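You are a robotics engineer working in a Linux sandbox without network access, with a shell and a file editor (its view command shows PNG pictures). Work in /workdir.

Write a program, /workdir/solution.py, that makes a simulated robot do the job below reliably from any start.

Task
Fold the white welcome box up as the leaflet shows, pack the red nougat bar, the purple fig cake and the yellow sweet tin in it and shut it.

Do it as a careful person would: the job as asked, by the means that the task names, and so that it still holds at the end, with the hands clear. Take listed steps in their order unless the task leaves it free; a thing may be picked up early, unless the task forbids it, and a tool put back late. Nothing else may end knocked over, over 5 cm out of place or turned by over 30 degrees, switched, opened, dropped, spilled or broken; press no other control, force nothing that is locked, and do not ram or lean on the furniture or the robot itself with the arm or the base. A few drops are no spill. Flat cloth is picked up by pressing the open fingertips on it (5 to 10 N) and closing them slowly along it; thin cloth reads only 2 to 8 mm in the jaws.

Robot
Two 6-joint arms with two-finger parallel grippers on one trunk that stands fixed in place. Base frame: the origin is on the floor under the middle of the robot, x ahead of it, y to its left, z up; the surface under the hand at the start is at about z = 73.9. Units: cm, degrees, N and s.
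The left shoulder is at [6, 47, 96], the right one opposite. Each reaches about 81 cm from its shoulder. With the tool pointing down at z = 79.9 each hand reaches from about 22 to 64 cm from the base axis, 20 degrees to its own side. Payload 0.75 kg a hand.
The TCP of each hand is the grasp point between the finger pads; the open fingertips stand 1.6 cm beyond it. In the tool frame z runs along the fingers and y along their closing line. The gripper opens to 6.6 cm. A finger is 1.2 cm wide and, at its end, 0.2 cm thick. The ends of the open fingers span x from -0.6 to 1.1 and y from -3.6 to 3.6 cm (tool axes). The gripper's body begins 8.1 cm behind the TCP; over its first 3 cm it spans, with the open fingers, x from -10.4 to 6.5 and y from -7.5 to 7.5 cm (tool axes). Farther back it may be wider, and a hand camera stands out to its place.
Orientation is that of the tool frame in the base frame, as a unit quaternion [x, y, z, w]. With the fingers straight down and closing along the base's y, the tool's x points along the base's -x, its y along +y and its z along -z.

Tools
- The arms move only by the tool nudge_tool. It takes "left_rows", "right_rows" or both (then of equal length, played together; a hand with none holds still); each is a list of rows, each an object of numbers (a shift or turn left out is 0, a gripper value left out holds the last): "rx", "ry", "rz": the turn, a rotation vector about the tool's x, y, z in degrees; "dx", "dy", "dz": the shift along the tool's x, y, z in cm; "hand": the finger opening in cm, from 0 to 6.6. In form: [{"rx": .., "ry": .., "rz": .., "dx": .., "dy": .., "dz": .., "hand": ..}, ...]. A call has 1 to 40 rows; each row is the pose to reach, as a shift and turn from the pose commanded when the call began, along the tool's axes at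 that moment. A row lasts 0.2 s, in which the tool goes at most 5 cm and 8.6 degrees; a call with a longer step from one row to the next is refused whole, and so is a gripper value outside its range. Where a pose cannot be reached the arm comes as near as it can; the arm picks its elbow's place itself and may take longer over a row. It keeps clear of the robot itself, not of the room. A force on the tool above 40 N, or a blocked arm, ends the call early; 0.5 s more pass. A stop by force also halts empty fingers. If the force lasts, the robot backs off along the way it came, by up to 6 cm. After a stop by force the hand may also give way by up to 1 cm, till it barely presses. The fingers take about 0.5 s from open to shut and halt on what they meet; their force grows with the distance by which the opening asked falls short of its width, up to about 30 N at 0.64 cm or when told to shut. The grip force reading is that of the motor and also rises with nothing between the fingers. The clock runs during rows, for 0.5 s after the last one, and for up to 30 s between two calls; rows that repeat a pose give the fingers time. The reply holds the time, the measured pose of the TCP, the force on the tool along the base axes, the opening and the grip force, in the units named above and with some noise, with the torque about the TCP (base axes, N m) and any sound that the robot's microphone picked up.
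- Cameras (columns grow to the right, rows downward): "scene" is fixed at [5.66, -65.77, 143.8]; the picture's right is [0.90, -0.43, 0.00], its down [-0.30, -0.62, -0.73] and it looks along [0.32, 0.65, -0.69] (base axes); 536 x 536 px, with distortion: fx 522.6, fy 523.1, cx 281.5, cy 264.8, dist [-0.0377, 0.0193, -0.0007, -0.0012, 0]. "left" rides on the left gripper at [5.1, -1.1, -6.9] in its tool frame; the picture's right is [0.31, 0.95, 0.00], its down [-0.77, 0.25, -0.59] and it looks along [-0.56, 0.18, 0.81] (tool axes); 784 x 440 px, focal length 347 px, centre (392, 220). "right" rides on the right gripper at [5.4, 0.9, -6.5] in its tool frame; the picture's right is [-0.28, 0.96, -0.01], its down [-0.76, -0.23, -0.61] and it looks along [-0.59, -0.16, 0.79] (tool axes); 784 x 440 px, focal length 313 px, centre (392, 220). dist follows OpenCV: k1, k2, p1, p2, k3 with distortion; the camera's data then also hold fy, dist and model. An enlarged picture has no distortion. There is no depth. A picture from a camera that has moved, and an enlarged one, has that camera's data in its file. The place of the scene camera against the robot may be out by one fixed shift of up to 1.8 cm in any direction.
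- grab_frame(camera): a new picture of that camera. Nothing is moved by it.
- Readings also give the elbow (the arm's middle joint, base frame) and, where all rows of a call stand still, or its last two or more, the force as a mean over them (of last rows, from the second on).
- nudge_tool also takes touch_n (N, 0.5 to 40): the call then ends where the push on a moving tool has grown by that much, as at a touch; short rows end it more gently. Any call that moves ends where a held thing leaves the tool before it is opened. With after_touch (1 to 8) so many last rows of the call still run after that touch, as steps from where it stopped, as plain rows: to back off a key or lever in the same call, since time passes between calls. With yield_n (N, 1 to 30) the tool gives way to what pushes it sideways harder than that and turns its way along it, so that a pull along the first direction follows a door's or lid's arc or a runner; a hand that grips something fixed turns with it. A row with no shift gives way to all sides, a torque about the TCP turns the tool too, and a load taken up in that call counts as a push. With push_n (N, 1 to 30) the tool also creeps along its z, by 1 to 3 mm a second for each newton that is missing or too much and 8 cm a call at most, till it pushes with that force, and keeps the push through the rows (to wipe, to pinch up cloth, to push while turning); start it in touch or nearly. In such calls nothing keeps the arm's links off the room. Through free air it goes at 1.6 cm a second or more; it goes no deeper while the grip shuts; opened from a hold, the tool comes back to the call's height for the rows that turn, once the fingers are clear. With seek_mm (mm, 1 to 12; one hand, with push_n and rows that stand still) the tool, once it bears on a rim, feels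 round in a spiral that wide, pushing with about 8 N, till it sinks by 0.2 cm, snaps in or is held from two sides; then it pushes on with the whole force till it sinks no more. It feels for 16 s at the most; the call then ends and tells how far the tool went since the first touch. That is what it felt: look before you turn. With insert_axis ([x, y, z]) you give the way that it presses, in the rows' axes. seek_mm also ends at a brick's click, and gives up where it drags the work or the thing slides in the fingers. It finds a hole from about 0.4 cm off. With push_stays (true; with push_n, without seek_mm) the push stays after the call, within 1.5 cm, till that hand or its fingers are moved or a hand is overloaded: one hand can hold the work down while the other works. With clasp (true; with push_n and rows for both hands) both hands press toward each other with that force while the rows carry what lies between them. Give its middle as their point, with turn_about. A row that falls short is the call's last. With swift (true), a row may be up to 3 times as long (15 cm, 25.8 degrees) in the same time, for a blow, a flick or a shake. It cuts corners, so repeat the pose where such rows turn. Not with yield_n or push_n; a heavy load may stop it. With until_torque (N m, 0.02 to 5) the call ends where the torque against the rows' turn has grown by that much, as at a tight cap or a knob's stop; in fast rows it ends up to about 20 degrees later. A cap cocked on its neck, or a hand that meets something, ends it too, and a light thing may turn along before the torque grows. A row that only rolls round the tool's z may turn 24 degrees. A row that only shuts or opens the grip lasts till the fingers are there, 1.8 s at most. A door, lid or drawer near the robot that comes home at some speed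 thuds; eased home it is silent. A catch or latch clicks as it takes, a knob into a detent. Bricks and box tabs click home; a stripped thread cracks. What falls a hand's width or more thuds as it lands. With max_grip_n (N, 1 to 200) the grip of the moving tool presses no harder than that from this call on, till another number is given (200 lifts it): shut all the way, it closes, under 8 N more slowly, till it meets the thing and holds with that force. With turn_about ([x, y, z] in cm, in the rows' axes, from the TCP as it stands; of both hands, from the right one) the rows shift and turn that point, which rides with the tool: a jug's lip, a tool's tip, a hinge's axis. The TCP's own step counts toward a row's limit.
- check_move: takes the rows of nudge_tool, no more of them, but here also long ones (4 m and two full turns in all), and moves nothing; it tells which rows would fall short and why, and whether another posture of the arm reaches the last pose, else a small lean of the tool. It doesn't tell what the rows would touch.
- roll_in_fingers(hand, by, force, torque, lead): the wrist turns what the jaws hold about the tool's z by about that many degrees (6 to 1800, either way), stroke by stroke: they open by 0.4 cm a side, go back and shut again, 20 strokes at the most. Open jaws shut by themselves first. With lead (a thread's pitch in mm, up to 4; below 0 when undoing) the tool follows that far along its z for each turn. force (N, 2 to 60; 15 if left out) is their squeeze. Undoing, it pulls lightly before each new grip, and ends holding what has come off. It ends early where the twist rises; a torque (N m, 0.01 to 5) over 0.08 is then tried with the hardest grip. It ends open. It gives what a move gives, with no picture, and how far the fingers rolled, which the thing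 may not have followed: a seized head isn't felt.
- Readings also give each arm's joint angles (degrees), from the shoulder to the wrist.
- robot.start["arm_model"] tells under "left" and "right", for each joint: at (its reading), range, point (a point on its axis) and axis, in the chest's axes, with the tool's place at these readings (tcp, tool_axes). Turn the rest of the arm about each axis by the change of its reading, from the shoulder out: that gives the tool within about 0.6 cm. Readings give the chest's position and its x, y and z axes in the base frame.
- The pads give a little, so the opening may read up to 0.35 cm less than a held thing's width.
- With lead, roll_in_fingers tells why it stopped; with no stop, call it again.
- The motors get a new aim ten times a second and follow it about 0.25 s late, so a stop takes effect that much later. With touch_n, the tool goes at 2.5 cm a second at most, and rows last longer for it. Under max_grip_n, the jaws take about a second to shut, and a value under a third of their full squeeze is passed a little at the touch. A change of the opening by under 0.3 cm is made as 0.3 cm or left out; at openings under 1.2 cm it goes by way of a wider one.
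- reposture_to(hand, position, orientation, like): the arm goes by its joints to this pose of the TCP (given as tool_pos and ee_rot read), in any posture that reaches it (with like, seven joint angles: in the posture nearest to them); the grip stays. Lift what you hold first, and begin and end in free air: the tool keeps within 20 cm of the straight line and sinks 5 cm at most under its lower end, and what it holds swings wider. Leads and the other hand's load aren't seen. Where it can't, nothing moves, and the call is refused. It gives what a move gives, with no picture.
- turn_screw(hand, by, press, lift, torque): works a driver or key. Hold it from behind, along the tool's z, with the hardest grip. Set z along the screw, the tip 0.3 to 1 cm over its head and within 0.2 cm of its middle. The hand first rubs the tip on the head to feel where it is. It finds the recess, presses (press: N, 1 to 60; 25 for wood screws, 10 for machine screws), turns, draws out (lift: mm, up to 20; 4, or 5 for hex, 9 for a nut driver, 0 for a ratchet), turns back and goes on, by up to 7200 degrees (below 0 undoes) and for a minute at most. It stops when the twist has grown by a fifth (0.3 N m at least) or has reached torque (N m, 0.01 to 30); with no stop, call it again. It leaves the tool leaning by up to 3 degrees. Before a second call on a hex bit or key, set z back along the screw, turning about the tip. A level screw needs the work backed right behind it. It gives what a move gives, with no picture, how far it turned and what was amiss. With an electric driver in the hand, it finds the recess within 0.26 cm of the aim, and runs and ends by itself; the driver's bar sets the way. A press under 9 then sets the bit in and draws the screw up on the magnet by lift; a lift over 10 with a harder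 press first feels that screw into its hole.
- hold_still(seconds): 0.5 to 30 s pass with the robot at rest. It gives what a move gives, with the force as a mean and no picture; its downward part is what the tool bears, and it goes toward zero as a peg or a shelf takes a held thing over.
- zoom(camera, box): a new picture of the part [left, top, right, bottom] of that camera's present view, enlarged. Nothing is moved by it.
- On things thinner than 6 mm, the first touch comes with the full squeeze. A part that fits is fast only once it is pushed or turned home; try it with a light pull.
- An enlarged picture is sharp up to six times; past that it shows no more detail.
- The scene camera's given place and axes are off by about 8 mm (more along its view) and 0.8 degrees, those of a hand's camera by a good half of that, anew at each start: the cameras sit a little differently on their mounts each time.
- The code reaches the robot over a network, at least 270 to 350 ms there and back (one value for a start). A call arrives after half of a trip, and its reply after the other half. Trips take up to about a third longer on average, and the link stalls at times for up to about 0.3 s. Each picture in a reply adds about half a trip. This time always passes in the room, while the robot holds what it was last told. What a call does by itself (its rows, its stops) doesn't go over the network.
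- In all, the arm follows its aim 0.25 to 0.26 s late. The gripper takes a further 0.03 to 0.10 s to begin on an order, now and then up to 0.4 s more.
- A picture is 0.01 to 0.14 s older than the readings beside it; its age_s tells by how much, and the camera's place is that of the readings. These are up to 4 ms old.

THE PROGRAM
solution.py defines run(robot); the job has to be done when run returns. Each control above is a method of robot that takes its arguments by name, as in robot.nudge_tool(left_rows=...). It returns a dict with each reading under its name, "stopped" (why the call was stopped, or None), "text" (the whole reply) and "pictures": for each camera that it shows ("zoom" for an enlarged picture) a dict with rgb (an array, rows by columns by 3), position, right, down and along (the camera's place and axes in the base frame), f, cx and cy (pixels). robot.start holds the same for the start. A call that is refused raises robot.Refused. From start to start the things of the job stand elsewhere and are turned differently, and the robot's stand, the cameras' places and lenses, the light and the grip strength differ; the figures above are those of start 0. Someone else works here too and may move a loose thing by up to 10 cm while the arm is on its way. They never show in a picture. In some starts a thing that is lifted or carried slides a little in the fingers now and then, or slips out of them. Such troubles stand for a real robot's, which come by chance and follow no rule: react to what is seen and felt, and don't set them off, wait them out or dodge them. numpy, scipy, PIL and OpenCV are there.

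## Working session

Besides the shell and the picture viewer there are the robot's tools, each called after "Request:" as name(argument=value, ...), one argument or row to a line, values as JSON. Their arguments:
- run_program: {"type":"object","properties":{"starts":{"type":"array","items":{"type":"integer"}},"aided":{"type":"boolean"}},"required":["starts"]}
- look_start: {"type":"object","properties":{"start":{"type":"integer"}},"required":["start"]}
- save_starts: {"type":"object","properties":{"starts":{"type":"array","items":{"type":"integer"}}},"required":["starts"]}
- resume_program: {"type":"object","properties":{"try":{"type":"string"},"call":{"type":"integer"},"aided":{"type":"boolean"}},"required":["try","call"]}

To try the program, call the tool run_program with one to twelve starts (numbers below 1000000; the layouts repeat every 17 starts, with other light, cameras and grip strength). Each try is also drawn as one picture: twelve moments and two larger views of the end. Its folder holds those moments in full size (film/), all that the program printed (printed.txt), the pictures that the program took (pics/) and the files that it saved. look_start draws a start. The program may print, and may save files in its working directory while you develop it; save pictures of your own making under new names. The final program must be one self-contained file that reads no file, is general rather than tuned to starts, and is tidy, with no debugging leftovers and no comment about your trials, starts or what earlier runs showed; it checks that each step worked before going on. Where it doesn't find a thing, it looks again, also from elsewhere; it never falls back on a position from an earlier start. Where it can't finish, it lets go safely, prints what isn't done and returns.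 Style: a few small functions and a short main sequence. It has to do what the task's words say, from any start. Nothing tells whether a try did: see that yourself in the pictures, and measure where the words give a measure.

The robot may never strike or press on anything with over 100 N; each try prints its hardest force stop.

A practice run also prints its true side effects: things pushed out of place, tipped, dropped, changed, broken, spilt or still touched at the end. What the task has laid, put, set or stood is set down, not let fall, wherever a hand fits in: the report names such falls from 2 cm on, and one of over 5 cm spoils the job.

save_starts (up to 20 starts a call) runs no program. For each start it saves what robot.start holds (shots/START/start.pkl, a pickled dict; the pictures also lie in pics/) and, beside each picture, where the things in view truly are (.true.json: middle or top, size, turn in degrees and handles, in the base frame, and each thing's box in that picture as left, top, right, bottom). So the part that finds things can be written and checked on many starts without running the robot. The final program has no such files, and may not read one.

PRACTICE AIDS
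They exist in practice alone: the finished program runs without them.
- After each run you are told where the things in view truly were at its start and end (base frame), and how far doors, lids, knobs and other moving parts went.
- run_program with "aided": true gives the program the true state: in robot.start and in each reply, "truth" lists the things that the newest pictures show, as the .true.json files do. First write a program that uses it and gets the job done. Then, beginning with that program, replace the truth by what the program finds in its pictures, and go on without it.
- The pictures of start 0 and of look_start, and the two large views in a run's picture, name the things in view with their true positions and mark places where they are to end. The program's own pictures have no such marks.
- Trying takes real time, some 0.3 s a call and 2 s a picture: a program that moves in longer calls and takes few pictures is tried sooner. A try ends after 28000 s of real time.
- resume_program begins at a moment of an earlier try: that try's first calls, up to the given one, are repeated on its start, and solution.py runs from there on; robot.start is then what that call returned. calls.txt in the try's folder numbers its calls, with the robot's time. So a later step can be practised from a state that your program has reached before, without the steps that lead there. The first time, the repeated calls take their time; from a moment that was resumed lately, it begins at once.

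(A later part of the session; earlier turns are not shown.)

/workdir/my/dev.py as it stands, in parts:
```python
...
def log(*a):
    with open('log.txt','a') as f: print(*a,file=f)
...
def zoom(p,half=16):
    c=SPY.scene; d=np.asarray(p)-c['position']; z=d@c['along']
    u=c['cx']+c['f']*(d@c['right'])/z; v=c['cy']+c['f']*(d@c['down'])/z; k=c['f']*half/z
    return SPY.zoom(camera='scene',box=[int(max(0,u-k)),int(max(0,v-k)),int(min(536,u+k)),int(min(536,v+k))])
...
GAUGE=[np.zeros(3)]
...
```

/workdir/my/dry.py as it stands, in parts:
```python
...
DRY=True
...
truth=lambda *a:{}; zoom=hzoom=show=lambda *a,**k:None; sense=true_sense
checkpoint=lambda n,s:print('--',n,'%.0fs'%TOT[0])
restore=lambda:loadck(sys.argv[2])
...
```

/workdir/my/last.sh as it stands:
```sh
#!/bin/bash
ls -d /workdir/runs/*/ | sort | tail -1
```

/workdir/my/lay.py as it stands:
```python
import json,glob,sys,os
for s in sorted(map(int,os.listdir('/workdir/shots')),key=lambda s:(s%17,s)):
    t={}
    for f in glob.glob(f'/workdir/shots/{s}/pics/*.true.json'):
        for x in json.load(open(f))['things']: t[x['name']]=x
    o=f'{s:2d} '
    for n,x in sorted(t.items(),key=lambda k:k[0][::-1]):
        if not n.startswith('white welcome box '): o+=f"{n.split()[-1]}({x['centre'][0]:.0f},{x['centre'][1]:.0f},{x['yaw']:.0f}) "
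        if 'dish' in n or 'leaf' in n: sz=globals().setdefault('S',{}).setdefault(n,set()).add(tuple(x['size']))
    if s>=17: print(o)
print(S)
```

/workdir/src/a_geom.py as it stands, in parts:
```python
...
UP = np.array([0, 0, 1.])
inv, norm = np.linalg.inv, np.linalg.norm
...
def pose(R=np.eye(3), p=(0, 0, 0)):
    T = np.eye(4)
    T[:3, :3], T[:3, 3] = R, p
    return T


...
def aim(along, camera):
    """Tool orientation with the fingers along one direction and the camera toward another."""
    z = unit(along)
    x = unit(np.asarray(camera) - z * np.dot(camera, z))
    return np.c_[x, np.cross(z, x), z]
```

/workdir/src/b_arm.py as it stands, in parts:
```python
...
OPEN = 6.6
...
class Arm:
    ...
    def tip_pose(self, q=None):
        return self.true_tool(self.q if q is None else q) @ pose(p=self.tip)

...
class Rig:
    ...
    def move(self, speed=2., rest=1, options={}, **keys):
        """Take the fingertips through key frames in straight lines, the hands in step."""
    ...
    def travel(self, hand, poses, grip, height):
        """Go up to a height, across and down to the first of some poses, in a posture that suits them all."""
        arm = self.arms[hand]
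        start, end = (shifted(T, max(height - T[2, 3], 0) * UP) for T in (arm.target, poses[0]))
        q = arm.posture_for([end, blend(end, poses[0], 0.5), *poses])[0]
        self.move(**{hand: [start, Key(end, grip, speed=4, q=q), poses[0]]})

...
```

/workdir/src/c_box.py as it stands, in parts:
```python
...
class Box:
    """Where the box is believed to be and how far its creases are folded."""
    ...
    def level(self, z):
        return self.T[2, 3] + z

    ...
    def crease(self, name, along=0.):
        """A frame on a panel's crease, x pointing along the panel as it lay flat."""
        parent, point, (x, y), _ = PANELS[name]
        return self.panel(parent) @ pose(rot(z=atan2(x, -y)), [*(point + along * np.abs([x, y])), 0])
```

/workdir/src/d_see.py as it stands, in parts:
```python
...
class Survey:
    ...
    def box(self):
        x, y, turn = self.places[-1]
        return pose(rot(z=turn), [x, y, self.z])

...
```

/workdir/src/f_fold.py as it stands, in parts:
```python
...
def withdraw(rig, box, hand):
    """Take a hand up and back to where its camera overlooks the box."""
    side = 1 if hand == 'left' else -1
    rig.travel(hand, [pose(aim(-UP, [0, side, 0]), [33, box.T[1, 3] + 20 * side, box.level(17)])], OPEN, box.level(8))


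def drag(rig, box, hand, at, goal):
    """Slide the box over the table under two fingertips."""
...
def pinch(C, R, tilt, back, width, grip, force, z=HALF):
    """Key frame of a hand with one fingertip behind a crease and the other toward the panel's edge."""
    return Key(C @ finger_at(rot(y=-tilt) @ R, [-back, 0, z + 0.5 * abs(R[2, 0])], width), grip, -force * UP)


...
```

```bash
cd /workdir && cat src/d_see.py my/e1.py my/dry.py my/res.sh my/env.py my/build.py; ls runs start0 start0/pics shots | head -120
```

```text
# ---------------------------------------------------------------- seeing

def camera_pose(picture):
    U, _, V = np.linalg.svd(np.c_[picture['right'], picture['down'], picture['along']])
    return pose(U @ V, picture['position'])


def sample(image, pixels):
    return cv2.remap(image, np.float32(pixels - 0.5), None, cv2.INTER_LINEAR, borderMode=cv2.BORDER_REPLICATE)


class View:
    """A picture with the pose of its camera."""

    def __init__(self, picture, T):
        self.T, self.f, self.centre = T, picture['f'], np.array([picture['cx'], picture['cy']])
        self.rgb = cv2.GaussianBlur(np.float32(picture['rgb']), (0, 0), 0.7)
        self.size = np.array(self.rgb.shape[1::-1])
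        r, g, b = np.moveaxis(np.log(self.rgb + 25), 2, 0)
        self.green = g - (r + b) / 2
        self.white = (r + b) / 2 - np.clip(self.green, -0.15, 0.3)
        black = np.uint8((self.rgb.max(2) < 60) & (self.green < 0.09))
        self.robot = cv2.dilate(cv2.morphologyEx(black, cv2.MORPH_OPEN, np.ones((15, 15))), np.ones((7, 7))) > 0

    def project(self, points, T=None):
        d = apply(inv(self.T if T is None else T), points)
        return self.centre + self.f * d[..., :2] / np.maximum(d[..., 2:], 1e-3)

    def on_plane(self, pixels, z):
        rays = np.c_[(pixels - self.centre) / self.f, np.ones(len(pixels))] @ self.T[:3, :3].T
        return self.T[:3, 3] + rays * ((z - self.T[2, 3]) / np.minimum(rays[:, 2:], -0.05))

    def shows(self, pixels):
        """Whether pixels lie in the picture and off the robot's own black parts."""
        inside = (abs(pixels - self.size / 2) < self.size / 2 - 3).all(-1)
        u, v = np.moveaxis(np.where(inside[..., None], pixels, 0).astype(int), -1, 0)
        return inside & ~self.robot[v, u]

    def edge_pixels(self, frames, which, T=None):
        """Where edge points lie in the picture, and their outward normals there."""
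        at, along, out = (self.project(edge_points(frames, which, 0.05 * d), T)
                          for d in (0, EDGE_TANGENT[which], EDGE_NORMAL[which]))
        normal = (along - at)[:, ::-1] * [1, -1]
        normal /= norm(normal, axis=1)[:, None] + 1e-9
        return at, normal * np.sign(np.sum(normal * (out - at), 1))[:, None]

    def find_edges(self, pixels, normals, reach):
        """How far along each normal the white ends, and how clearly."""
        s = np.arange(-1.5 * reach - 1.5, 1.5 * reach + 1.6, 0.5)
        profile = sample(self.white, pixels[:, None] + normals[:, None] * s[:, None])
        drop, s = (profile[:, :-4] - profile[:, 4:]) / 2, s[3:-3]
        before, here, after = drop[:, :-2], drop[:, 1:-1], drop[:, 2:]
        peak = (here > before) & (here >= after)
        best = np.arange(len(pixels)), (np.minimum(here, 0.12) * peak * np.exp(-0.5 * (s / reach) ** 2)).argmax(1)
        fine = np.clip((before - after)[best] / ((before - 2 * here + after)[best] - 1e-9), -1, 1) / 4
        return s[best[1]] + fine, np.clip((here[best] - 0.025) / 0.04, 0, 1) * peak[best]

    def edge_maps(self, blur):
        """For 16 directions, how near each pixel is to an edge where the white ends in that direction."""
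        smooth = cv2.GaussianBlur(self.white, (0, 0), 0.8)
        gx, gy = cv2.Sobel(smooth, -1, 1, 0) / 8, cv2.Sobel(smooth, -1, 0, 1) / 8
        slope = np.hypot(gx, gy) + 1e-6
        strength = np.clip((slope - 0.015) / 0.04, 0, 1) * ~self.robot
        maps = [np.float32(strength * (gx * cos(a) + gy * sin(a) < -0.9 * slope)) for a in np.arange(16) * 22.5]
        return np.array([cv2.GaussianBlur(cv2.dilate(m, np.ones((2 * blur - 1,) * 2)), (0, 0), blur) for m in maps])

    def edge_match(self, maps, pixels, normals):
        shown = self.shows(pixels)
        u, v = np.moveaxis(np.where(shown[..., None], pixels, 0).astype(int), -1, 0)
        return maps[np.round(atan2(normals[..., 1], normals[..., 0]) / 22.5).astype(int) % 16, v, u] * shown, shown


def fit_edges(views, model, x, spread, reaches=(12, 9, 7, 5, 4, 3, 2, 1.5, 1.5)):
    """Fit model(x) = (panel frames, camera poses) to the cut edges in the views, x being 0 +- spread beforehand.

    Returns x, its information matrix, and for each panel how many of its points fit and how many were in sight."""
    prior = np.diag(1 / np.asarray(spread, float) ** 2)
    for reach in reaches:
        frames, cameras = model(x)
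        nudged = [model(x + 0.01 * d) for d in np.eye(len(x))]
        J, miss, clear, panel = [np.zeros((0, len(x)))], [[]], [[]], [[]]
        for i, view in enumerate(views):
            which = edges_in_sight(frames, cameras[i][:3, 3])
            which = which[view.shows(view.project(edge_points(frames, which), cameras[i]))]
            if len(which):
                at, normal = view.edge_pixels(frames, which, cameras[i])
                J.append(np.transpose([np.sum((view.project(edge_points(F, which), C[i]) - at) * normal, 1) / 0.01
                                       for F, C in nudged]))
                found = view.find_edges(at, normal, reach)
                miss, clear, panel = miss + [found[0]], clear + [found[1]], panel + [EDGE_PANEL[which]]
        J, miss, clear, panel = map(np.concatenate, (J, miss, clear, panel))
        step = np.zeros(len(x))
        for _ in range(5):
            weight = clear / (1 + ((miss - J @ step) * 2.5 / reach) ** 2) ** 2 / (reach / 2) ** 2
            information = J.T @ (J * weight[:, None])
            step = np.linalg.solve(information + prior, J.T @ (weight * miss) - prior @ x)
        x = x + step
    fits = (clear > 0.5) & (abs(miss - J @ step) < 1.3)
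    return x, information, *(np.bincount(panel.astype(int), w, len(NAMES)) for w in (fits, np.ones(len(fits))))


def find_blank(view, z):
    """Rough pose of the flat blank: its shape is matched to what is white, with green table around it."""
    grid = np.stack([*np.mgrid[-30:110:0.5, -85:75:0.5], np.full((280, 320), z)], -1)
    pixels = view.project(grid)
    known = view.shows(pixels) & (grid[..., 0] > 17) & (norm(grid[..., :2] - view.T[:2, 3], axis=2) < 60)
    lit = known & (sample(view.rgb.max(2), pixels) > 80)
    green = np.uint8(np.clip(500 * sample(view.green, pixels) + 100, 0, 255))
    split = cv2.threshold(green[lit], 0, 255, cv2.THRESH_OTSU)[0]
    card = np.float32(lit * np.where(green > split, -1, 1))
    best = (-np.inf,)
    for turn in range(-180, 180, 3):
        shape = np.zeros((161, 161), np.float32)
        for panel in PANELS.values():
            corners = (np.array(panel[3]) @ rot(z=turn)[:2, :2].T)[:, ::-1] * 2 + 80
            cv2.fillPoly(shape, [np.int32(np.round(corners * 8))], 1, shift=3)
        shape = 3 * shape - 2 * cv2.dilate(shape, np.ones((11, 11)))
        _, score, _, (j, i) = cv2.minMaxLoc(cv2.matchTemplate(card, shape, cv2.TM_CCORR))
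        best = max(best, (score, turn, i + 80, j + 80))
    return pose(rot(z=best[1]), grid[best[2:]])


def camera_over_blank(view, box, search):
    """The camera's pose in the flat blank's frame, its information matrix and the share of edge that fits."""
    flat, guess = panel_frames({}), inv(box) @ view.T
    which = edges_in_sight(flat, guess[:3, 3])[::2]
    at, normals = view.edge_pixels(flat, which, guess)
    near = (abs(at - view.size / 2) < view.size / 2 + 40).all(1)
    turns = np.mgrid[-1:1:17j, -1:1:17j, -1:1:7j].reshape(3, -1).T * search
    rays = apply(inv(guess), EDGE_POINT[which[near]]) @ Rotation.from_rotvec(np.radians(turns)).as_matrix()
    score = view.edge_match(view.edge_maps(3), view.centre + view.f * rays[..., :2] / rays[..., 2:], normals[near])[0]
    x, information, fit, seen = fit_edges([view], lambda x: (flat, [guess @ twist(x)]),
                                          np.r_[turns[score.sum(1).argmax()], 0, 0, 0], [8, 8, 8, 4, 4, 4])
    return guess @ twist(x), information, fit.sum() / max(seen.sum(), 200)


def fingertip_pixel(view, arm, side):
    """Where the corner of a fingertip that is nearest to the camera shows, against a light ground."""
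    corner = arm.tip + [0.55, side * (arm.width / 2 + 0.05), 0]
    at, across = view.project([corner, corner + [0, 1, 0]], arm.mount)
    low = np.maximum(at.astype(int) - 70, 0)
    patch = view.rgb[low[1]:low[1] + 140, low[0]:low[0] + 140].mean(2)
    dark = np.uint8(patch < np.mean(np.percentile(patch, [3, 80])))
    _, labels, stats, _ = cv2.connectedComponentsWithStats(cv2.morphologyEx(dark, cv2.MORPH_OPEN, np.ones((9, 9))))
    body = cv2.dilate(np.uint8(labels == 1 + stats[1:, 4].argmax()), np.ones((13, 13)))
    pixels = np.argwhere(body & dark)[:, ::-1] + low + 0.5
    outward = unit(across - at)[::-1] * [1, -1]
    height = pixels @ outward
    return pixels[height > height.max() - 1.5].mean(0) + 0.7 * outward


def calibrate_tip(rig, arm):
    """Find the fingertips in the hand's own camera, open and shut."""
    seen = []
    for grip, sides in ((0, [0]), (OPEN, [-1, 1])):
        rig.move(rest=4, **{arm.name: Key(arm.tip_pose(arm.goal), grip)})
        view = View(rig.picture(arm.name), arm.camera())
        seen += [([0.55, s * (arm.width / 2 + 0.05), 0], fingertip_pixel(view, arm, s)) for s in sides]
    corners, pixels = map(np.array, zip(*seen))
    fit = least_squares(lambda tip: (view.project(corners + tip, arm.mount) - pixels).ravel(), TIP)
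    log('tip', arm.name, fit.x - TIP, fit.fun)  # DEV
    if abs(fit.fun).max() < 2 and norm(fit.x - TIP) < 2.5:
        arm.tip = fit.x
        return True
    return False


class Survey:
    """Calibrates the arms on the flat blank and finds where that lies, from the views taken so far."""
    SPREAD = np.array([0.7, 0.6, 0.6, 2, 2, 3, 0.5, 0.5, 0.5, 0.4, 0.4, 1, 0.9, 0.9, 0.9])

    def __init__(self, rig):
        self.rig, self.z, self.places, self.views = rig, 74.1, [], []

    @property
    def box(self):
        x, y, turn = self.places[-1]
        return pose(rot(z=turn), [x, y, self.z])

    def moved_to(self, box):
        self.places.append(np.array([*box[:2, 3], atan2(box[1, 0], box[0, 0])]))

    def look(self, hand, anywhere=False):
        arm = self.rig.arms[hand]
        view = View(self.rig.picture(hand), arm.camera())
        guess = find_blank(view, self.z) if anywhere else self.box
        camera, information, share = camera_over_blank(view, guess, 6)
        log('look', hand, round(share, 2), rotvec(inv(guess @ camera) @ view.T), (guess @ camera - view.T)[:3, 3])  # DEV
        if share < 0.55:
            return False
        if not self.places:
            self.moved_to(guess)
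        noise = 2 * inv(information + 1e-3 * np.eye(6)) + np.diag([0.12] * 3 + [0.05] * 3) ** 2
        self.views.append((arm, arm.q, len(self.places) - 1, camera, np.linalg.cholesky(inv(noise)).T))
        self.solve()
        return True

    def solve(self):
        def misfit(x):
            errors, places = dict(zip(HANDS, x[:30].reshape(2, 15))), x[31:].reshape(-1, 3)
            out = [x[:30] / np.tile(self.SPREAD, 2), [(x[30] - 74.1) / 1.0], (places - self.places).ravel() / 20]
            for arm, q, place, camera, weight in self.views:
                box = pose(rot(z=places[place, 2]), [*places[place, :2], x[30]])
                D = inv(box @ camera) @ arm.true_tool(q, errors[arm.name]) @ arm.mount
                r = weight @ np.r_[rotvec(D), D[:3, 3]]
                out.append(r / (1 + r @ r / 30) ** 0.25)
            return np.concatenate(out)

        arms = self.rig.arms
        x = least_squares(misfit, np.r_[arms['left'].errors, arms['right'].errors, self.z, np.ravel(self.places)],
                          method='lm', ftol=1e-4).x
        arms['left'].errors, arms['right'].errors, self.z = x[:15], x[15:30], x[30]
        self.places = list(x[31:].reshape(-1, 3))


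def looking(arm,target,eye,camera):
    R=aim(np.subtract(target,eye),camera)@rot(z=90)
    return pose(R,eye)@inv(arm.mount)@pose(p=arm.tip)
def main(robot):
    rig=Rig(robot); sv=Survey(rig); L,R=rig.arms['left'],rig.arms['right']
    rig.move(speed=4,joints=True,left=pose(aim(-UP,[-1,0,0]),[30,40,100]),right=Key(looking(R,[38,-18,74],[33,-20,116],[-1,0,0]),OPEN))
    t=time.process_time(); sv.look('right',True); log(sv.places,time.process_time()-t)
    for h,s in (('right',-1),('left',1)):
        arm=rig.arms[h]; first=h=='left'; tip=False
        Ts=[]
        for az,tilt,hgt in ((180,0,24),(90,20,14),(270,0,14),(0,0,16),(135,10,12),(225,25,10),(45,0,14),(315,30,10),(180,35,10),(90,40,12),(270,40,8)):
            Rt=aim([0.2*cos(az)+.1,0.2*sin(az)-s*np.tan(np.radians(tilt)),-1],[cos(az),sin(az),0]); al=Rt@arm.mount[:3,2]; cam=Rt@(arm.mount[:3,3]-TIP)
            p=np.array([0,s*2,0])-cam-al*(hgt+cam[2])/-al[2]*0.8; p[2]=hgt
            T=sv.box@pose(Rt,p)
            if arm.reaches(T) and al[2]<-.5 and T[0,3]>24: Ts.append(T)
        Ts=Ts[:1]+sorted(Ts[1:],key=lambda T:arm.joints_for(T)[5]); log(len(Ts))
        for T in Ts:
            rig.move(speed=4,joints=True,rest=2,**{h:Key(T,OPEN)}); show(rig,sv.box,[h])
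            sv.look(h,first); first=False
        rig.move(speed=4,joints=True,**{h:sv.box@pose(aim(-UP,[-1,0,0]),[0,0,7])}); calibrate_tip(rig,arm)
        rig.move(speed=4,joints=True,**{h:pose(aim(-UP,[-1,0,0]),[32,s*35,95])})
        log(arm.errors,sv.places,sv.z)
    checkpoint('cal',(rig,sv))
"""dry.py EXP.py CK.pkl : kinematic dry run with clearances"""
import sys
exec(open('/workdir/my/env.py').read())
DRY=True
def boxes(w):
    B=[((-2.4,1.4),(-7.5,7.5),(8.9,11.3)),((-11,-2),(-3.2,3.2),(10.5,15)),((3.3,6.5),(-2.3,2.3),(7.4,11.5)),((-3,3.5),(-3.7,3.7),(11,24))]
    for s in np.arange(0,9,1.):
        for k in (-1,1): B.append(((-min(.55+.42*(s+.5),3.2),.55+.19*min(s+.5,5)),tuple(sorted((k*w/2,k*(w/2+min(.15+.445*(s+.5),2.7))))),(s,s+1)))
    B=np.array(B,float); B[:,2]=-B[:,2,::-1]; return B
def pts(B): return np.concatenate([np.stack(np.meshgrid(*[np.linspace(a,b,2+int((b-a)/1.5)) for a,b in bb]),-1).reshape(-1,3) for bb in B])
def sdf(B,P):
    d=np.maximum(B[None,:,:,0]-P[:,None],P[:,None]-B[None,:,:,1]); return (norm(np.maximum(d,0),axis=2)+np.minimum(d.max(2),0)).min(1)
G=np.mgrid[-14:14:.5,-35:20:.5].reshape(2,-1).T+.01
PP={n:np.r_[np.c_[G[within_outline(PANELS[n][3],G)],np.zeros(within_outline(PANELS[n][3],G).sum())],EDGE_POINT[EDGE_PANEL==NAMES.index(n)]] for n in NAMES}
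def links(a,q):
    p=chain(q)[1]+a.shoulder; return np.r_[np.linspace(p[1],p[2],10),np.linspace(p[2],p[3],12)]
Q={h:[] for h in HANDS}; BOX=[None]; TOT=[0]
_aim=Arm.aim_at
def aim_at(s,q,push,trim=0): Q[s.name].append(q); return _aim(s,q,push,trim)
Arm.aim_at=aim_at
def send(rig,rows,options={}):
    import inspect
    fr=[f for f in inspect.stack()[2:] if f.function not in('<module>','main')]
    box=next((f.frame.f_locals['box'] for f in inspect.stack() if isinstance(f.frame.f_locals.get('box'),Box)),None)
    n=len(next(iter(rows.values()))); TOT[0]+=n*.2+.9
    m=dict(hands=99,table=99,plat=99,leaf=99,body=99,fing=99); who={}
    for i in range(n):
        S={}
        for h,a in rig.arms.items():
            q=Q[h][i] if h in rows else a.goal; w=rows[h][i][1] if h in rows else a.grip
            T=a.tip_pose(q); B=boxes(max(w,0)); S[h]=(T,B,apply(T,pts(B)),links(a,q))
        (T1,B1,P1,L1),(T2,B2,P2,L2)=S.values()
        m['hands']=min(m['hands'],sdf(B1,apply(inv(T1),P2)).min(),sdf(B1,apply(inv(T1),L2)).min()-3.3,sdf(B2,apply(inv(T2),L1)).min()-3.3,norm(L1[:,None]-L2,axis=2).min()-6.6)
        for h in rows:
            T,B,P,L=S[h]; z0=box.T[2,3] if box else 74
            m['table']=min(m['table'],apply(T,pts(B[:4]))[:,2].min()-z0,L[:,2].min()-3.3-z0)
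            m['plat']=min(m['plat'],np.maximum(P[:,0]-16.8,P[:,2]-87).min(),np.maximum(L[12:,0]-16,L[12:,2]-84).min()-3.3)
            A=np.r_[P,L+[3.3,0,0]]; m['leaf']=min(m['leaf'],np.max([50+(A[:,2]-z0)*.36-A[:,0],A[:,2]-z0-27,A[:,1]-12],0).min())
            if box:
                F=panel_frames(box.folds)
                for j,nm in enumerate(NAMES):
                    X=apply(inv(T)@box.T@F[j],PP[nm])
                    for k,bb in (('body',B[:4]),('fing',B[4:])):
                        d=sdf(bb,X).min()
                        if k=='body': d=min(d,norm(apply(inv(T),L)[:,None]-X[::5],axis=2).min()-3.3)
                        if d<m[k]: m[k]=d; who[k]=nm
    o=' '.join(f"{k}={v:.1f}{who.get(k,'')}" for k,v in m.items() if v<(3 if k!='fing' else .6 if fr and fr[0].function=='travel' else -99))
    for h in rows:
        a=rig.arms[h]; q=np.array(Q[h]); r=min(a.room(x) for x in q); pm=abs(q[:,4]).min()
        if r<8: o+=f' {h} room={r:.0f} {np.round(min(q,key=a.room))}'
        if pm<10 and not(fr and fr[0].function=='travel'): o+=f' {h} pitch={pm:.0f}'
        a.q=a.goal; a.grip=rows[h][-1][1]; a.width=max(a.grip,.2); Q[h].clear()
    if o or '-v' in sys.argv: print('>'.join(f.function for f in fr[::-1]),''.join(h[0] for h in rows),n,o,[np.round(rig.arms[h].q).astype(int).tolist() for h in rows] if '-v' in sys.argv else '')
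Rig.send=send; Rig.picture=lambda s,c:None
truth=lambda *a:{}; zoom=hzoom=show=lambda *a,**k:None; sense=true_sense
checkpoint=lambda n,s:print('--',n,'%.0fs'%TOT[0])
restore=lambda:loadck(sys.argv[2])
exec(open(sys.argv[1]).read())
try: main(None)
except Failed as e: print(traceback.format_exc()[-700:])
print('time',TOT)
#!/bin/bash
# res.sh [cols] [width]: log and montage of the last run
cd /workdir; d=$(my/last.sh); cut -c1-220 $d/log.txt
python3 - "$d" ${1:-4} ${2:-460} <<'PY'
import sys,glob
from PIL import Image, ImageDraw
d,cols,w=sys.argv[1],int(sys.argv[2]),int(sys.argv[3]); h=int(w*440/784)
fs=[f for f in sorted(glob.glob(d+'/pics/*.png')) if '/000_' not in f][-24:]
ims=[]
for f in fs:
    i=Image.open(f).convert('RGB')
    if i.size[0]<1.4*i.size[1]: k=int(i.size[0]*440/784); t=(i.size[1]-k)//2; i=i.crop((0,t,i.size[0],t+k))
    i=i.resize((w,h),Image.LANCZOS); ImageDraw.Draw(i).text((3,3),f.split('/')[-1],fill=(255,0,0)); ims.append(i)
if ims:
    W=Image.new('RGB',(w*min(cols,len(ims)),h*((len(ims)+cols-1)//cols)))
    for j,i in enumerate(ims): W.paste(i,(w*(j%cols),h*(j//cols)))
    W.save('my/m.png')
PY
import glob as _g
exec(compile(''.join(open(f).read() for f in sorted(_g.glob('/workdir/src/*.py')))+open('/workdir/my/dev.py').read(),'/workdir/solution.py','exec'))
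log=print
import json
from PIL import Image
def loadpic(f):
    c=json.load(open(f[:-4]+'.json')); c={k:(np.array(v) if isinstance(v,list) else v) for k,v in c.items()}; c['rgb']=np.array(Image.open(f).convert('RGB')); return c
class _S: pass
SPY=_S()
def loadck(f): return _U(open(f,'rb')).load()[2]
"""build.py EXP.py [CHECKPOINT.pkl]: development build.  build.py final: the tidy program."""
import sys,glob,base64,zlib
src=''.join(open(f).read() for f in sorted(glob.glob('/workdir/src/*.py')))
if sys.argv[1]=='final':
    src=''.join(l for l in src.splitlines(True) if not l.rstrip().endswith('# DEV')).rstrip()+'\n'
else:
    src=src.replace('def run(robot)','def real_run(robot)')+open('/workdir/my/dev.py').read()+open(sys.argv[1]).read()
    if len(sys.argv)>2: src+='\nCK=%r\n'%base64.b64encode(zlib.compress(open(sys.argv[2],'rb').read()))
compile(src,'solution.py','exec')
open('/workdir/solution.py','w').write(src)
runs:
002_start10
003_start11
004_start1
005_start11
006_start11
007_start11
007_start13
007_start16
008_start11
009_start11
010_start11
011_start11
012_start11
013_start11
014_start11
015_start11
016_start11
017_start11
018_start11
019_start11
020_start11
021_start11
022_start11
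023_start11
025_start11
026_start11
027_start11
028_start11
029_start11
030_start11
031_start11
032_start11
033_start11

shots:
0
1
10
11
12
13
14
15
16
17
18
19
2
20
21
22
23
24
25
26
27
28
29
3
30
31
32
33
37
4
45
46
5
6
7
8
9

start0:
pics

start0/pics:
000_left.json
000_left.png
000_right.json
000_right.png
000_scene.json
000_scene.png
```

View /workdir/start0/pics/000_scene.png

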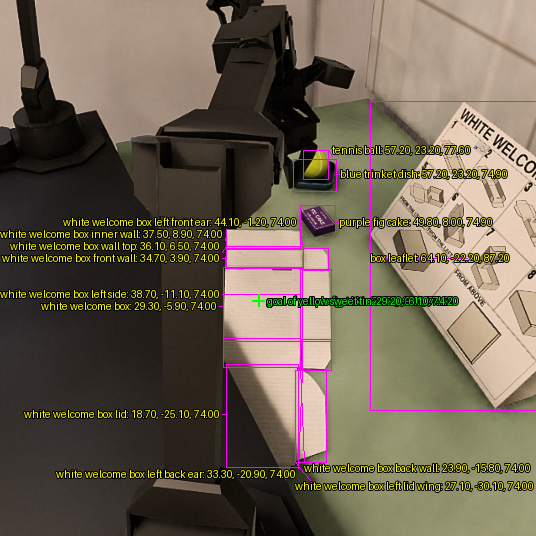

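```bash
cd /workdir && cat > my/e2.py <<'EOF'
def main(robot):
    rig,sv=restore(); box=Box(sv.box); GAUGE[0]=np.array([-.54,0,0])
    for a in rig.arms.values(): a.tip=a.tip+[0,0,.15]
    drag(rig,box,'right',(0,-7),pose(p=[35,-15,box.T[2,3]])); withdraw(rig,box,'right'); withdraw(rig,box,'left'); sense(rig,box)
    checkpoint('mid',(rig,sv,box))
    for name,L,force in (('back ear+',5.66,15),('back ear-',5.66,10),('front ear-',5.96,15)):
        s=1 if name[-1]=='+' else -1
        C=box.crease(name,s*10.9); cam=np.sign(C[0,1])*s; R=aim(-UP,[0,cam,0]); a=rig.arms['right']
        def st(tag):
            if DRY: return
            log(tag,np.array(sorted((inv(C)@a.tip_pose()@[0,k*a.width/2,0,1])[[0,2]].tolist() for k in (1,-1))).ravel(),a.width,rig.reply['right_grip_force'],'phi',truth(1).get(name))
        b=6.55-L
        rig.travel('right',[pinch(C,R,t,b-.7,OPEN,OPEN,0,z).T for t,z in ((-6,1.5),(25,.2),(50,.2))],OPEN,box.level(8))
        rig.move(speed=.3,right=[pinch(C,R,-6,k,OPEN,OPEN,f,.5) for k,f in ((b-.7,0),(b-.7,5),(b+.7,4))])
        C=C@pose(p=[(inv(C)@a.tip_pose())[0,3]+OPEN/2-L+.05,0,0])
        rig.move(speed=.3,right=[pinch(C,R,-3,b+.1,OPEN,OPEN,f) for f in (6,force)]); st('down')
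        rig.move(speed=.3,rest=3,right=pinch(C,R,-3,b,6.5,6.2,force)); st('pinch')
        for t in range(10,51,10):
            rig.move(speed=.4,right=pinch(C,R,t,b,6.5-.3*(t/50)**2,6.2 if t<30 else 5.85,force)); st(t)
        zoom(C[:3,3],12)
        rig.move(speed=.5,right=[pinch(C,R,50,b,6.2,None,0),pinch(C,R,45,b,OPEN,OPEN,0,1),pinch(C,R,0,0,OPEN,OPEN,0,2)]); st('off')
        withdraw(rig,box,'right'); sense(rig,box)
EOF
python3 my/dry.py my/e2.py runs/008_start11/ck_cal.pkl && python3 my/build.py my/e2.py runs/008_start11/ck_cal.pkl
```

```text
-- mid 20s
travel r 20 leaf=0.6 
 r 11 leaf=0.2 
 r 4 leaf=0.2 
 r 4 leaf=0.2 
 r 6 leaf=0.3 
 r 5 leaf=0.3 
 r 5 leaf=0.1 
 r 5 leaf=-0.1 
 r 5 table=2.5 leaf=-0.4 body=2.5side+ 
 r 17 table=2.5 leaf=-0.4 body=2.5side+ 
withdraw>travel r 19 leaf=1.7 
travel r 20 plat=0.8 
 r 11 plat=0.8 
 r 4 plat=0.8 
 r 4 plat=0.8 
 r 6 plat=0.8 
 r 5 plat=0.8 
 r 5 plat=0.8 
 r 5 plat=0.8 
 r 5 table=2.5 plat=0.8 body=2.5side- 
 r 17 table=2.5 plat=0.8 body=2.5side- 
withdraw>travel r 18 plat=0.8 
travel r 22 hands=-0.3 plat=0.8 
 r 11 hands=-0.1 plat=0.8 
 r 4 hands=0.9 plat=0.8 
 r 4 hands=1.5 plat=0.8 
 r 6 hands=2.6 plat=0.8 
 r 5 plat=0.8 
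 r 6 plat=0.8 
 r 6 plat=0.8 
 r 5 table=2.5 plat=0.8 body=2.5side- 
 r 23 hands=2.1 table=2.5 plat=0.8 body=2.5side- 
withdraw>travel r 20 hands=1.4 plat=0.8 
time [111.90000000000002]
```

```bash
cd /workdir && python3 my/lay.py | cut -c1-200; sed -i "s/withdraw(rig,box,'left'); sense/sense/" my/e2.py && python3 my/build.py my/e2.py runs/008_start11/ck_cal.pkl
```

```text
17 cake(50,8,-93) dish(57,23,-35) ball(57,23,145) tin(40,20,60) bar(33,35,-46) box(29,-6,151) 
18 cake(44,10,175) ball(61,10,108) tin(32,8,10) bar(38,26,-131) box(41,-24,162) 
19 cake(48,22,66) tin(40,11,51) bar(33,12,-111) box(43,-12,155) 
20 cake(38,10,109) dish(51,13,-76) ball(51,13,104) tin(40,22,32) bar(22,13,67) box(31,-18,170) 
37 cake(38,10,109) ball(51,13,104) tin(40,22,32) bar(22,13,67) leaflet(59,-30,-93) box(31,-18,170) 
21 cake(43,16,82) tin(43,25,-114) bar(28,14,-113) box(37,-11,-161) 
22 cake(44,10,17) dish(57,15,-160) ball(57,15,20) tin(35,9,-111) bar(28,9,-108) box(44,-16,-173) 
23 cake(39,17,-20) tin(25,7,32) bar(49,13,81) leaflet(66,-13,-86) box(37,-18,167) 
24 cake(52,20,109) dish(68,16,-64) ball(68,16,116) tin(47,8,78) bar(32,20,-54) box(40,-22,-158) 
25 cake(45,18,172) tin(45,11,-64) bar(35,8,68) box(42,-15,146) 
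26 cake(34,17,-64) dish(53,32,-76) ball(53,32,104) tin(56,17,165) bar(28,28,-92) box(38,-11,-153) 
27 cake(37,7,56) dish(56,27,-128) ball(56,27,52) tin(47,4,115) bar(31,22,84) box(47,-20,-174) 
28 cake(32,43,-91) ball(55,32,118) tin(33,30,93) bar(23,25,-79) box(32,-6,-180) 
45 cake(32,43,-91) ball(55,32,118) tin(33,30,93) bar(23,25,-79) box(32,-6,-180) 
29 cake(39,16,117) ball(55,21,43) tin(53,3,-72) bar(29,7,150) box(38,-18,-161) 
46 cake(39,16,117) ball(55,21,43) tin(53,3,-72) bar(29,7,150) box(38,-18,-161) 
30 cake(41,32,62) tin(41,22,-151) bar(27,33,-117) box(36,-1,162) 
31 cake(41,28,-84) dish(59,14,-101) ball(59,14,79) tin(38,14,-48) bar(31,13,-54) box(41,-13,177) 
32 cake(38,25,17) dish(57,21,-49) ball(57,21,131) tin(43,13,-154) bar(30,10,-117) box(38,-13,165) 
33 cake(46,16,77) ball(66,17,153) tin(33,29,-43) bar(57,5,102) box(32,-11,-179) 
{'blue trinket dish': {(10.0, 10.0, 2.0)}, 'box leaflet': {(42.0, 19.3, 26.5)}}
```

Request:
resume_program(
  try="008_start11",
  call=63,
  aided=true,
)

```text
start 11: the program ran to its end; ended at 226 s after 55 calls; force stops 0; side effects: none; picture: runs/034_start11/film.png
truly, at the start (base frame, cm): white welcome box middle [31.9, -5.5, 73.8], turned -180.0 degrees; red nougat bar middle [23.4, 24.8, 74.6], turned -79.0 degrees; white welcome box inside top [31.9, -5.7, 74.0], turned -180.0 degrees; purple fig cake middle [32.1, 43.4, 74.7], turned -91.0 degrees; yellow sweet tin middle [33.0, 29.5, 74.7], turned 93.0 degrees; white welcome box left side middle [42.6, -5.5, 73.8], turned to -0.0 degrees (shut 90.0, open 0.0); white welcome box front wall middle [31.9, 5.7, 73.8], turned to -0.0 degrees (shut 90.0, open 0.0); white welcome box left front ear middle [42.6, 5.7, 73.8], turned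 to -0.0 degrees (shut 90.0, open 0.0); white welcome box wall top middle [31.9, 8.6, 73.8], turned to -0.0 degrees (shut 90.0, open 0.0); white welcome box back wall middle [31.9, -16.8, 73.8], turned to -0.0 degrees (shut 90.0, open 0.0); white welcome box right side middle [21.2, -5.5, 73.8], turned to -0.0 degrees (shut 90.0, open 0.0); white welcome box left back ear middle [42.6, -16.7, 73.8], turned to 0.0 degrees (shut 90.0, open 0.0); white welcome box inner wall middle [31.9, 11.4, 73.8], turned to -0.0 degrees (shut 90.0, open 0.0); white welcome box right front ear middle [21.2, 5.7, 73.8], turned to -0.0 degrees (shut 90.0, open 0.0); tennis ball middle [55.2, 31.5, 77.4], turned 118.0 degrees; white welcome box right back ear middle [21.2, -16.7, 73.8], turned to 0.0 degrees (shut 90.0, open 0.0)
truly, at the end (base frame, cm): white welcome box middle [35.0, -13.6, 73.9], turned -179.0 degrees; red nougat bar middle [23.4, 24.8, 74.6], turned -79.0 degrees; white welcome box inside top [35.0, -13.8, 74.0], turned -179.0 degrees; purple fig cake middle [32.1, 43.4, 74.7], turned -91.0 degrees; yellow sweet tin middle [33.0, 29.5, 74.7], turned 93.0 degrees; white welcome box right front ear middle [24.0, -2.6, 73.9], turned to 0.1 degrees (shut 90.0, open 0.0); white welcome box front wall middle [34.7, -2.4, 73.9], turned to -0.0 degrees (shut 90.0, open 0.0); white welcome box wall top middle [34.7, 0.5, 73.9], turned to -0.0 degrees (shut 90.0, open 0.0); white welcome box right side middle [24.3, -13.8, 73.9], turned to 0.0 degrees (shut 90.0, open 0.0); white welcome box inner wall middle [34.6, 3.4, 73.9], turned to -0.0 degrees (shut 90.0, open 0.0); white welcome box left front ear middle [45.4, -2.1, 73.9], turned to 0.0 degrees (shut 90.0, open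 0.0); white welcome box right back ear middle [24.5, -25.0, 73.9], turned to 0.0 degrees (shut 90.0, open 0.0); white welcome box left side middle [45.7, -13.4, 73.9], turned to -0.2 degrees (shut 90.0, open 0.0); white welcome box back wall middle [35.2, -24.8, 73.9], turned to -0.0 degrees (shut 90.0, open 0.0); tennis ball middle [55.2, 31.5, 77.4], turned 118.0 degrees; white welcome box left back ear middle [45.9, -24.5, 73.9], turned to 1.1 degrees (shut 90.0, open 0.0)
truly, parts that move: white welcome box left side turns from 90 (shut) to 0 (open) degrees: -0 at the start, -0.2 to -0 on the way, -0.2 at the end; white welcome box front wall turns from 90 (shut) to 0 (open) degrees: -0 at the start, -0.1 to -0 on the way, -0 at the end; white welcome box left front ear turns from 90 (shut) to 0 (open) degrees: -0 at the start, -0 to -0 on the way, 0 at the end; white welcome box wall top turns from 90 (shut) to 0 (open) degrees: -0 at the start, -0 to -0 on the way, -0 at the end; white welcome box back wall turns from 90 (shut) to 0 (open) degrees: -0 at the start, -0.3 to -0 on the way, -0 at the end; white welcome box right side turns from 90 (shut) to 0 (open) degrees: -0 at the start, -0 to -0 on the way, 0 at the end; white welcome box left back ear turns from 90 (shut) to 0 (open) degrees: 0 at the start, 0 to 1.2 on the way, 1.1 at the end; white welcome box inner wall turns from 90 (shut) to 0 (open) degrees: -0 at the start, -0 to -0 on the way, -0 at the end
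```

```bash
cd /workdir && my/res.sh 4 460
```

```text
   TRUTH #72 145s [34.9, -14.0, 73.9] 0.0 0 
CHECKPOINT mid call 72 time 145.4
down [-0.95  0.26  5.58 -0.06] 6.54 0.1 phi 0.0
pinch [-0.52  0.2   5.6  -0.08] 6.13 0.0 phi 0.0
10 [-0.55  0.21  5.47  1.29] 6.11 0.1 phi 0.0
20 [-0.56  0.22  5.12  2.25] 6.03 0.1 phi 0.0
30 [-0.63  0.25  4.58  3.18] 5.98 0.0 phi 0.0
40 [-0.73  0.26  3.88  4.  ] 5.94 0.1 phi 0.0
50 [-0.92  0.23  2.98  4.66] 5.9 0.0 phi -0.0
off [-0.11  1.93  6.48  1.97] 6.59 0.2 phi 1.2
   TRUTH #89 179s [34.8, -13.7, 73.9] 1.0 0 backE+=1
   !! out of reach right ["row 5 (row 5: the arm would meet the robot's body; short by 0.3 cm and 0.0 degrees)"]
   !! out of reach right ["row 3 (row 3: the arm would meet the robot's body; short by 0.3 cm and 1.0 degrees)"]
down [-0.92  0.49  5.65  0.08] 6.59 0.0 phi 0.1
pinch [-0.58  0.43  5.63  0.09] 6.22 0.7 phi 0.1
10 [-0.63  0.35  5.42  1.36] 6.14 0.0 phi 0.0
20 [-0.76  0.36  5.03  2.37] 6.13 0.1 phi 0.0
   !! out of reach right ["row 3 (row 3: the arm would meet the robot's body; short by 0.3 cm and 4.0 degrees)"]
30 [-0.75  0.43  4.63  2.63] 5.82 0.2 phi 0.0
   !! out of reach right ["row 3 (row 3: the arm would meet the robot's body; short by 0.4 cm and 6.0 degrees)"]
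40 [-0.79  0.45  4.48  2.91] 5.82 0.0 phi 0.0
   !! out of reach right ["row 2 (row 2: the arm would meet the robot's body; short by 0.2 cm and 3.0 degrees)"]
50 [-0.81  0.45  4.35  3.15] 5.82 0.0 phi 0.0
   !! out of reach right ["row 2 (row 2: the arm would meet the robot's body; short by 0.2 cm and 4.0 degrees)"]
off [-0.84  0.65  4.23  3.52] 5.82 0.0 phi 0.0
   TRUTH #112 214s [35.0, -13.6, 73.9] 1.0 0 backE+=1
   !! out of reach right ["row 2 (row 2: the arm would meet the robot's body; short by 0.3 cm and 0.0 degrees)"]
   !! out of reach right ["row 5 (row 5: the arm would meet the robot's body; short by 1.8 cm and 2.0 degrees)"]
line 318, in play
    self.anchor(arm, arm.aim_at(arm.q, np.zeros(3)))
    ~~~~~~~~~~~^^^^^^^^^^^^^^^^^^^^^^^^^^^^^^^^^^^^^
  File "solution.py", line 256, in anchor
    self.read(self.robot.reposture_to(hand=arm.name, position=T[:3, 3].tolist(),
              ~~~~~~~~~~~~~~~~~~~~~~~^^^^^^^^^^^^^^^^^^^^^^^^^^^^^^^^^^^^^^^^^^^
                                      orientation=Rotation.from_matrix(T[:3, :3]).as_quat().tolist()))
                                      ^^^^^^^^^^^^^^^^^^^^^^^^^^^^^^^^^^^^^^^^^^^^^^^^^^^^^^^^^^^^^^^
  File "solution.py", line 805, in f
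    r=getattr(s._r,k)(**kw); s.n+=1; s.truth=r.get('truth',s.truth); s.t=r.get('time',s.t)
           ~~~~~~~~~~~~^^
Refused: it found no way there; nothing moved

   TRUTH #117 225s [35.0, -13.6, 73.9] 1.0 0 backE+=1
```

```bash
cd /workdir && cat > my/e2.py <<'EOF'
def main(robot):
    rig,sv,box=restore(); GAUGE[0]=np.array([-.54,0,0])
    for name,L,force,lean in (('back ear+',5.66,15,0),('back ear-',5.66,10,.25),('front ear-',5.96,15,.25)):
        s=1 if name[-1]=='+' else -1
        C=box.crease(name,s*10.9); cam=np.sign(C[0,1])*s; R=aim([0,cam*lean,-1],[0,cam,0]); a=rig.arms['right']
        def st(tag):
            if DRY: return
            log(tag,np.array(sorted((inv(C)@a.tip_pose()@[0,k*a.width/2,0,1])[[0,2]].tolist() for k in (1,-1))).ravel(),a.width,rig.reply['right_grip_force'],'phi',truth(1).get(name))
        b=6.55-L
        rig.travel('right',[pinch(C,R,t,b-.7,OPEN,OPEN,0,z).T for t,z in ((-6,1.5),(25,.2),(50,.2))],OPEN,box.level(8))
        rig.move(speed=.3,right=[pinch(C,R,-6,k,OPEN,OPEN,f,.5) for k,f in ((b-.7,0),(b-.7,5),(b+.7,4))])
        C=C@pose(p=[(inv(C)@a.tip_pose())[0,3]+OPEN/2-L+.05,0,0])
        rig.move(speed=.3,right=[pinch(C,R,t,b+.1,OPEN,OPEN,f) for t,f in ((-4,6),(-3,force),(-1.3,force))]); st('down')
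        rig.move(speed=.3,rest=3,right=pinch(C,R,-1.3,b,6.5,6.2,force)); st('pinch')
        for t in range(10,51,10):
            rig.move(speed=.4,right=pinch(C,R,t,b,6.5-.3*(t/50)**2,6.2 if t<30 else 5.85,force)); st(t)
            if t in (20,50): zoom(C[:3,3],12)
        rig.move(speed=.5,right=[pinch(C,R,50,b,6.2,None,0),pinch(C,R,45,b,OPEN,OPEN,0,1),pinch(C,R,0,0,OPEN,OPEN,0,2)]); st('off')
        withdraw(rig,box,'right'); sense(rig,box)
EOF
cat > my/go.sh <<'EOF'
#!/bin/bash
cd /workdir; python3 my/dry.py $1 $2 | awk '!s[$0]++' | head -${3:-12}; python3 my/build.py $1 $2
EOF
chmod +x my/go.sh; my/go.sh my/e2.py runs/034_start11/ck_mid.pkl 0
```

```text
(no output)
```

Request:
resume_program(
  try="034_start11",
  call=72,
  aided=true,
)

```text
start 11: the program ran to its end; ended at 250 s after 54 calls; force stops 0; side effects: none; picture: runs/035_start11/film.png
truly, at the start (base frame, cm): white welcome box middle [31.9, -5.5, 73.8], turned -180.0 degrees; red nougat bar middle [23.4, 24.8, 74.6], turned -79.0 degrees; white welcome box inside top [31.9, -5.7, 74.0], turned -180.0 degrees; purple fig cake middle [32.1, 43.4, 74.7], turned -91.0 degrees; yellow sweet tin middle [33.0, 29.5, 74.7], turned 93.0 degrees; white welcome box left side middle [42.6, -5.5, 73.8], turned to -0.0 degrees (shut 90.0, open 0.0); white welcome box front wall middle [31.9, 5.7, 73.8], turned to -0.0 degrees (shut 90.0, open 0.0); white welcome box left front ear middle [42.6, 5.7, 73.8], turned to -0.0 degrees (shut 90.0, open 0.0); white welcome box wall top middle [31.9, 8.6, 73.8], turned to -0.0 degrees (shut 90.0, open 0.0); white welcome box back wall middle [31.9, -16.8, 73.8], turned to -0.0 degrees (shut 90.0, open 0.0); white welcome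 box right side middle [21.2, -5.5, 73.8], turned to -0.0 degrees (shut 90.0, open 0.0); white welcome box left back ear middle [42.6, -16.7, 73.8], turned to 0.0 degrees (shut 90.0, open 0.0); white welcome box inner wall middle [31.9, 11.4, 73.8], turned to -0.0 degrees (shut 90.0, open 0.0); white welcome box right front ear middle [21.2, 5.7, 73.8], turned to -0.0 degrees (shut 90.0, open 0.0); tennis ball middle [55.2, 31.5, 77.4], turned 118.0 degrees; white welcome box right back ear middle [21.2, -16.7, 73.8], turned to 0.0 degrees (shut 90.0, open 0.0)
truly, at the end (base frame, cm): white welcome box middle [35.0, -14.9, 73.9], turned -180.0 degrees; red nougat bar middle [23.4, 24.8, 74.6], turned -79.0 degrees; white welcome box inside top [35.0, -15.1, 74.0], turned -180.0 degrees; purple fig cake middle [32.1, 43.4, 74.7], turned -91.0 degrees; yellow sweet tin middle [33.0, 29.5, 74.7], turned 93.0 degrees; white welcome box lid middle [35.0, -36.8, 73.9], turned to 0.1 degrees (shut 90.0, open 0.0); white welcome box back wall middle [35.0, -26.1, 73.9], turned to -0.0 degrees (shut 90.0, open 0.0); white welcome box right lid wing middle [25.4, -37.2, 73.9], turned to 0.0 degrees (shut 90.0, open 0.0); white welcome box left lid wing middle [44.7, -37.1, 73.9], turned to 0.1 degrees (shut 90.0, open 0.0); white welcome box right back ear middle [24.3, -26.1, 73.9], turned to 0.8 degrees (shut 90.0, open 0.0); white welcome box lid flap middle [35.0, -47.1, 73.9], turned to 0.3 degrees (shut 90.0, open 0.0); white welcome box left back ear middle [45.7, -26.1, 73.9], turned to 0.7 degrees (shut 90.0, open 0.0); white welcome box right side middle [24.3, -14.9, 73.9], turned to -0.3 degrees (shut 90.0, open 0.0); white welcome box left side middle [45.7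, -14.9, 73.9], turned to 0.3 degrees (shut 90.0, open 0.0); tennis ball middle [55.2, 31.5, 77.4], turned 118.0 degrees; blue trinket dish middle [55.2, 31.5, 74.7], turned -62.0 degrees
truly, parts that move: white welcome box left side turns from 90 (shut) to 0 (open) degrees: -0 at the start, -0 to 0.3 on the way, 0.3 at the end; white welcome box front wall turns from 90 (shut) to 0 (open) degrees: -0 at the start, -0.1 to 0.2 on the way, -0.1 at the end; white welcome box left front ear turns from 90 (shut) to 0 (open) degrees: -0 at the start, -0 to 1.1 on the way, 1 at the end; white welcome box wall top turns from 90 (shut) to 0 (open) degrees: -0 at the start, -0.2 to -0 on the way, -0.2 at the end; white welcome box back wall turns from 90 (shut) to 0 (open) degrees: -0 at the start, -0.1 to 0.1 on the way, -0 at the end; white welcome box right side turns from 90 (shut) to 0 (open) degrees: -0 at the start, -0.3 to -0 on the way, -0.3 at the end; white welcome box left back ear turns from 90 (shut) to 0 (open) degrees: 0 at the start, 0 to 1.2 on the way, 0.7 at the end; white welcome box inner wall turns from 90 (shut) to 0 (open) degrees: -0 at the start, -0.2 to -0 on the way, -0.2 at the end
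```

```bash
cd /workdir && my/res.sh 4 460
```

```text
down [-0.98  0.16  5.61 -0.02] 6.59 0.3 phi 0.0
pinch [-0.87  0.19  5.34  0.04] 6.22 0.5 phi 0.0
10 [-0.88  0.21  5.21  1.26] 6.18 0.1 phi 0.1
20 [-0.9   0.24  4.85  2.29] 6.11 0.1 phi 0.1
30 [-0.87  0.26  4.08  3.  ] 5.66 0.0 phi 0.1
40 [-0.89  0.24  3.48  3.77] 5.62 0.2 phi 0.1
50 [-0.98  0.24  2.68  4.44] 5.57 0.0 phi 0.2
off [-0.07  1.93  6.51  1.97] 6.58 0.0 phi 1.2
   TRUTH #90 180s [35.0, -13.9, 73.9] 0.0 0 backE+=1
down [-0.99  0.46  5.55  0.25] 6.54 0.2 phi 0.9
pinch [-0.93  0.44  5.3   0.24] 6.24 0.0 phi 0.9
10 [-0.97  0.45  5.14  1.45] 6.19 0.1 phi 0.9
20 [-1.02  0.5   4.78  2.51] 6.14 0.1 phi 0.9
30 [-1.01  0.5   4.02  3.26] 5.74 0.2 phi 0.9
40 [-1.03  0.49  3.42  4.04] 5.7 0.1 phi 0.9
50 [-1.14  0.44  2.61  4.68] 5.66 0.1 phi 0.9
off [-0.02  2.08  6.56  2.08] 6.58 0.0 phi 0.8
   TRUTH #108 214s [34.9, -14.2, 73.9] -1.0 0 
down [-0.61  0.3   5.97  0.12] 6.58 0.0 phi 0.0
pinch [-0.58  0.29  5.87  0.12] 6.45 9.0 phi 0.1
10 [-0.61  0.32  5.72  1.38] 6.42 8.2 phi 12.2
20 [-0.64  0.36  5.34  2.5 ] 6.35 5.6 phi 23.6
30 [-0.31  0.4   4.84  3.36] 5.94 4.1 phi 32.9
40 [-0.34  0.38  4.21  4.12] 5.89 2.4 phi 42.6
50 [-0.43  0.34  3.39  4.73] 5.82 0.2 phi 51.3
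off [0.04 2.05 6.63 2.08] 6.59 0.0 phi 23.1
   TRUTH #126 248s [35.0, -14.9, 73.9] 0.0 0 
   TRUTH #126 248s [35.0, -14.9, 73.9] 0.0 0 
```

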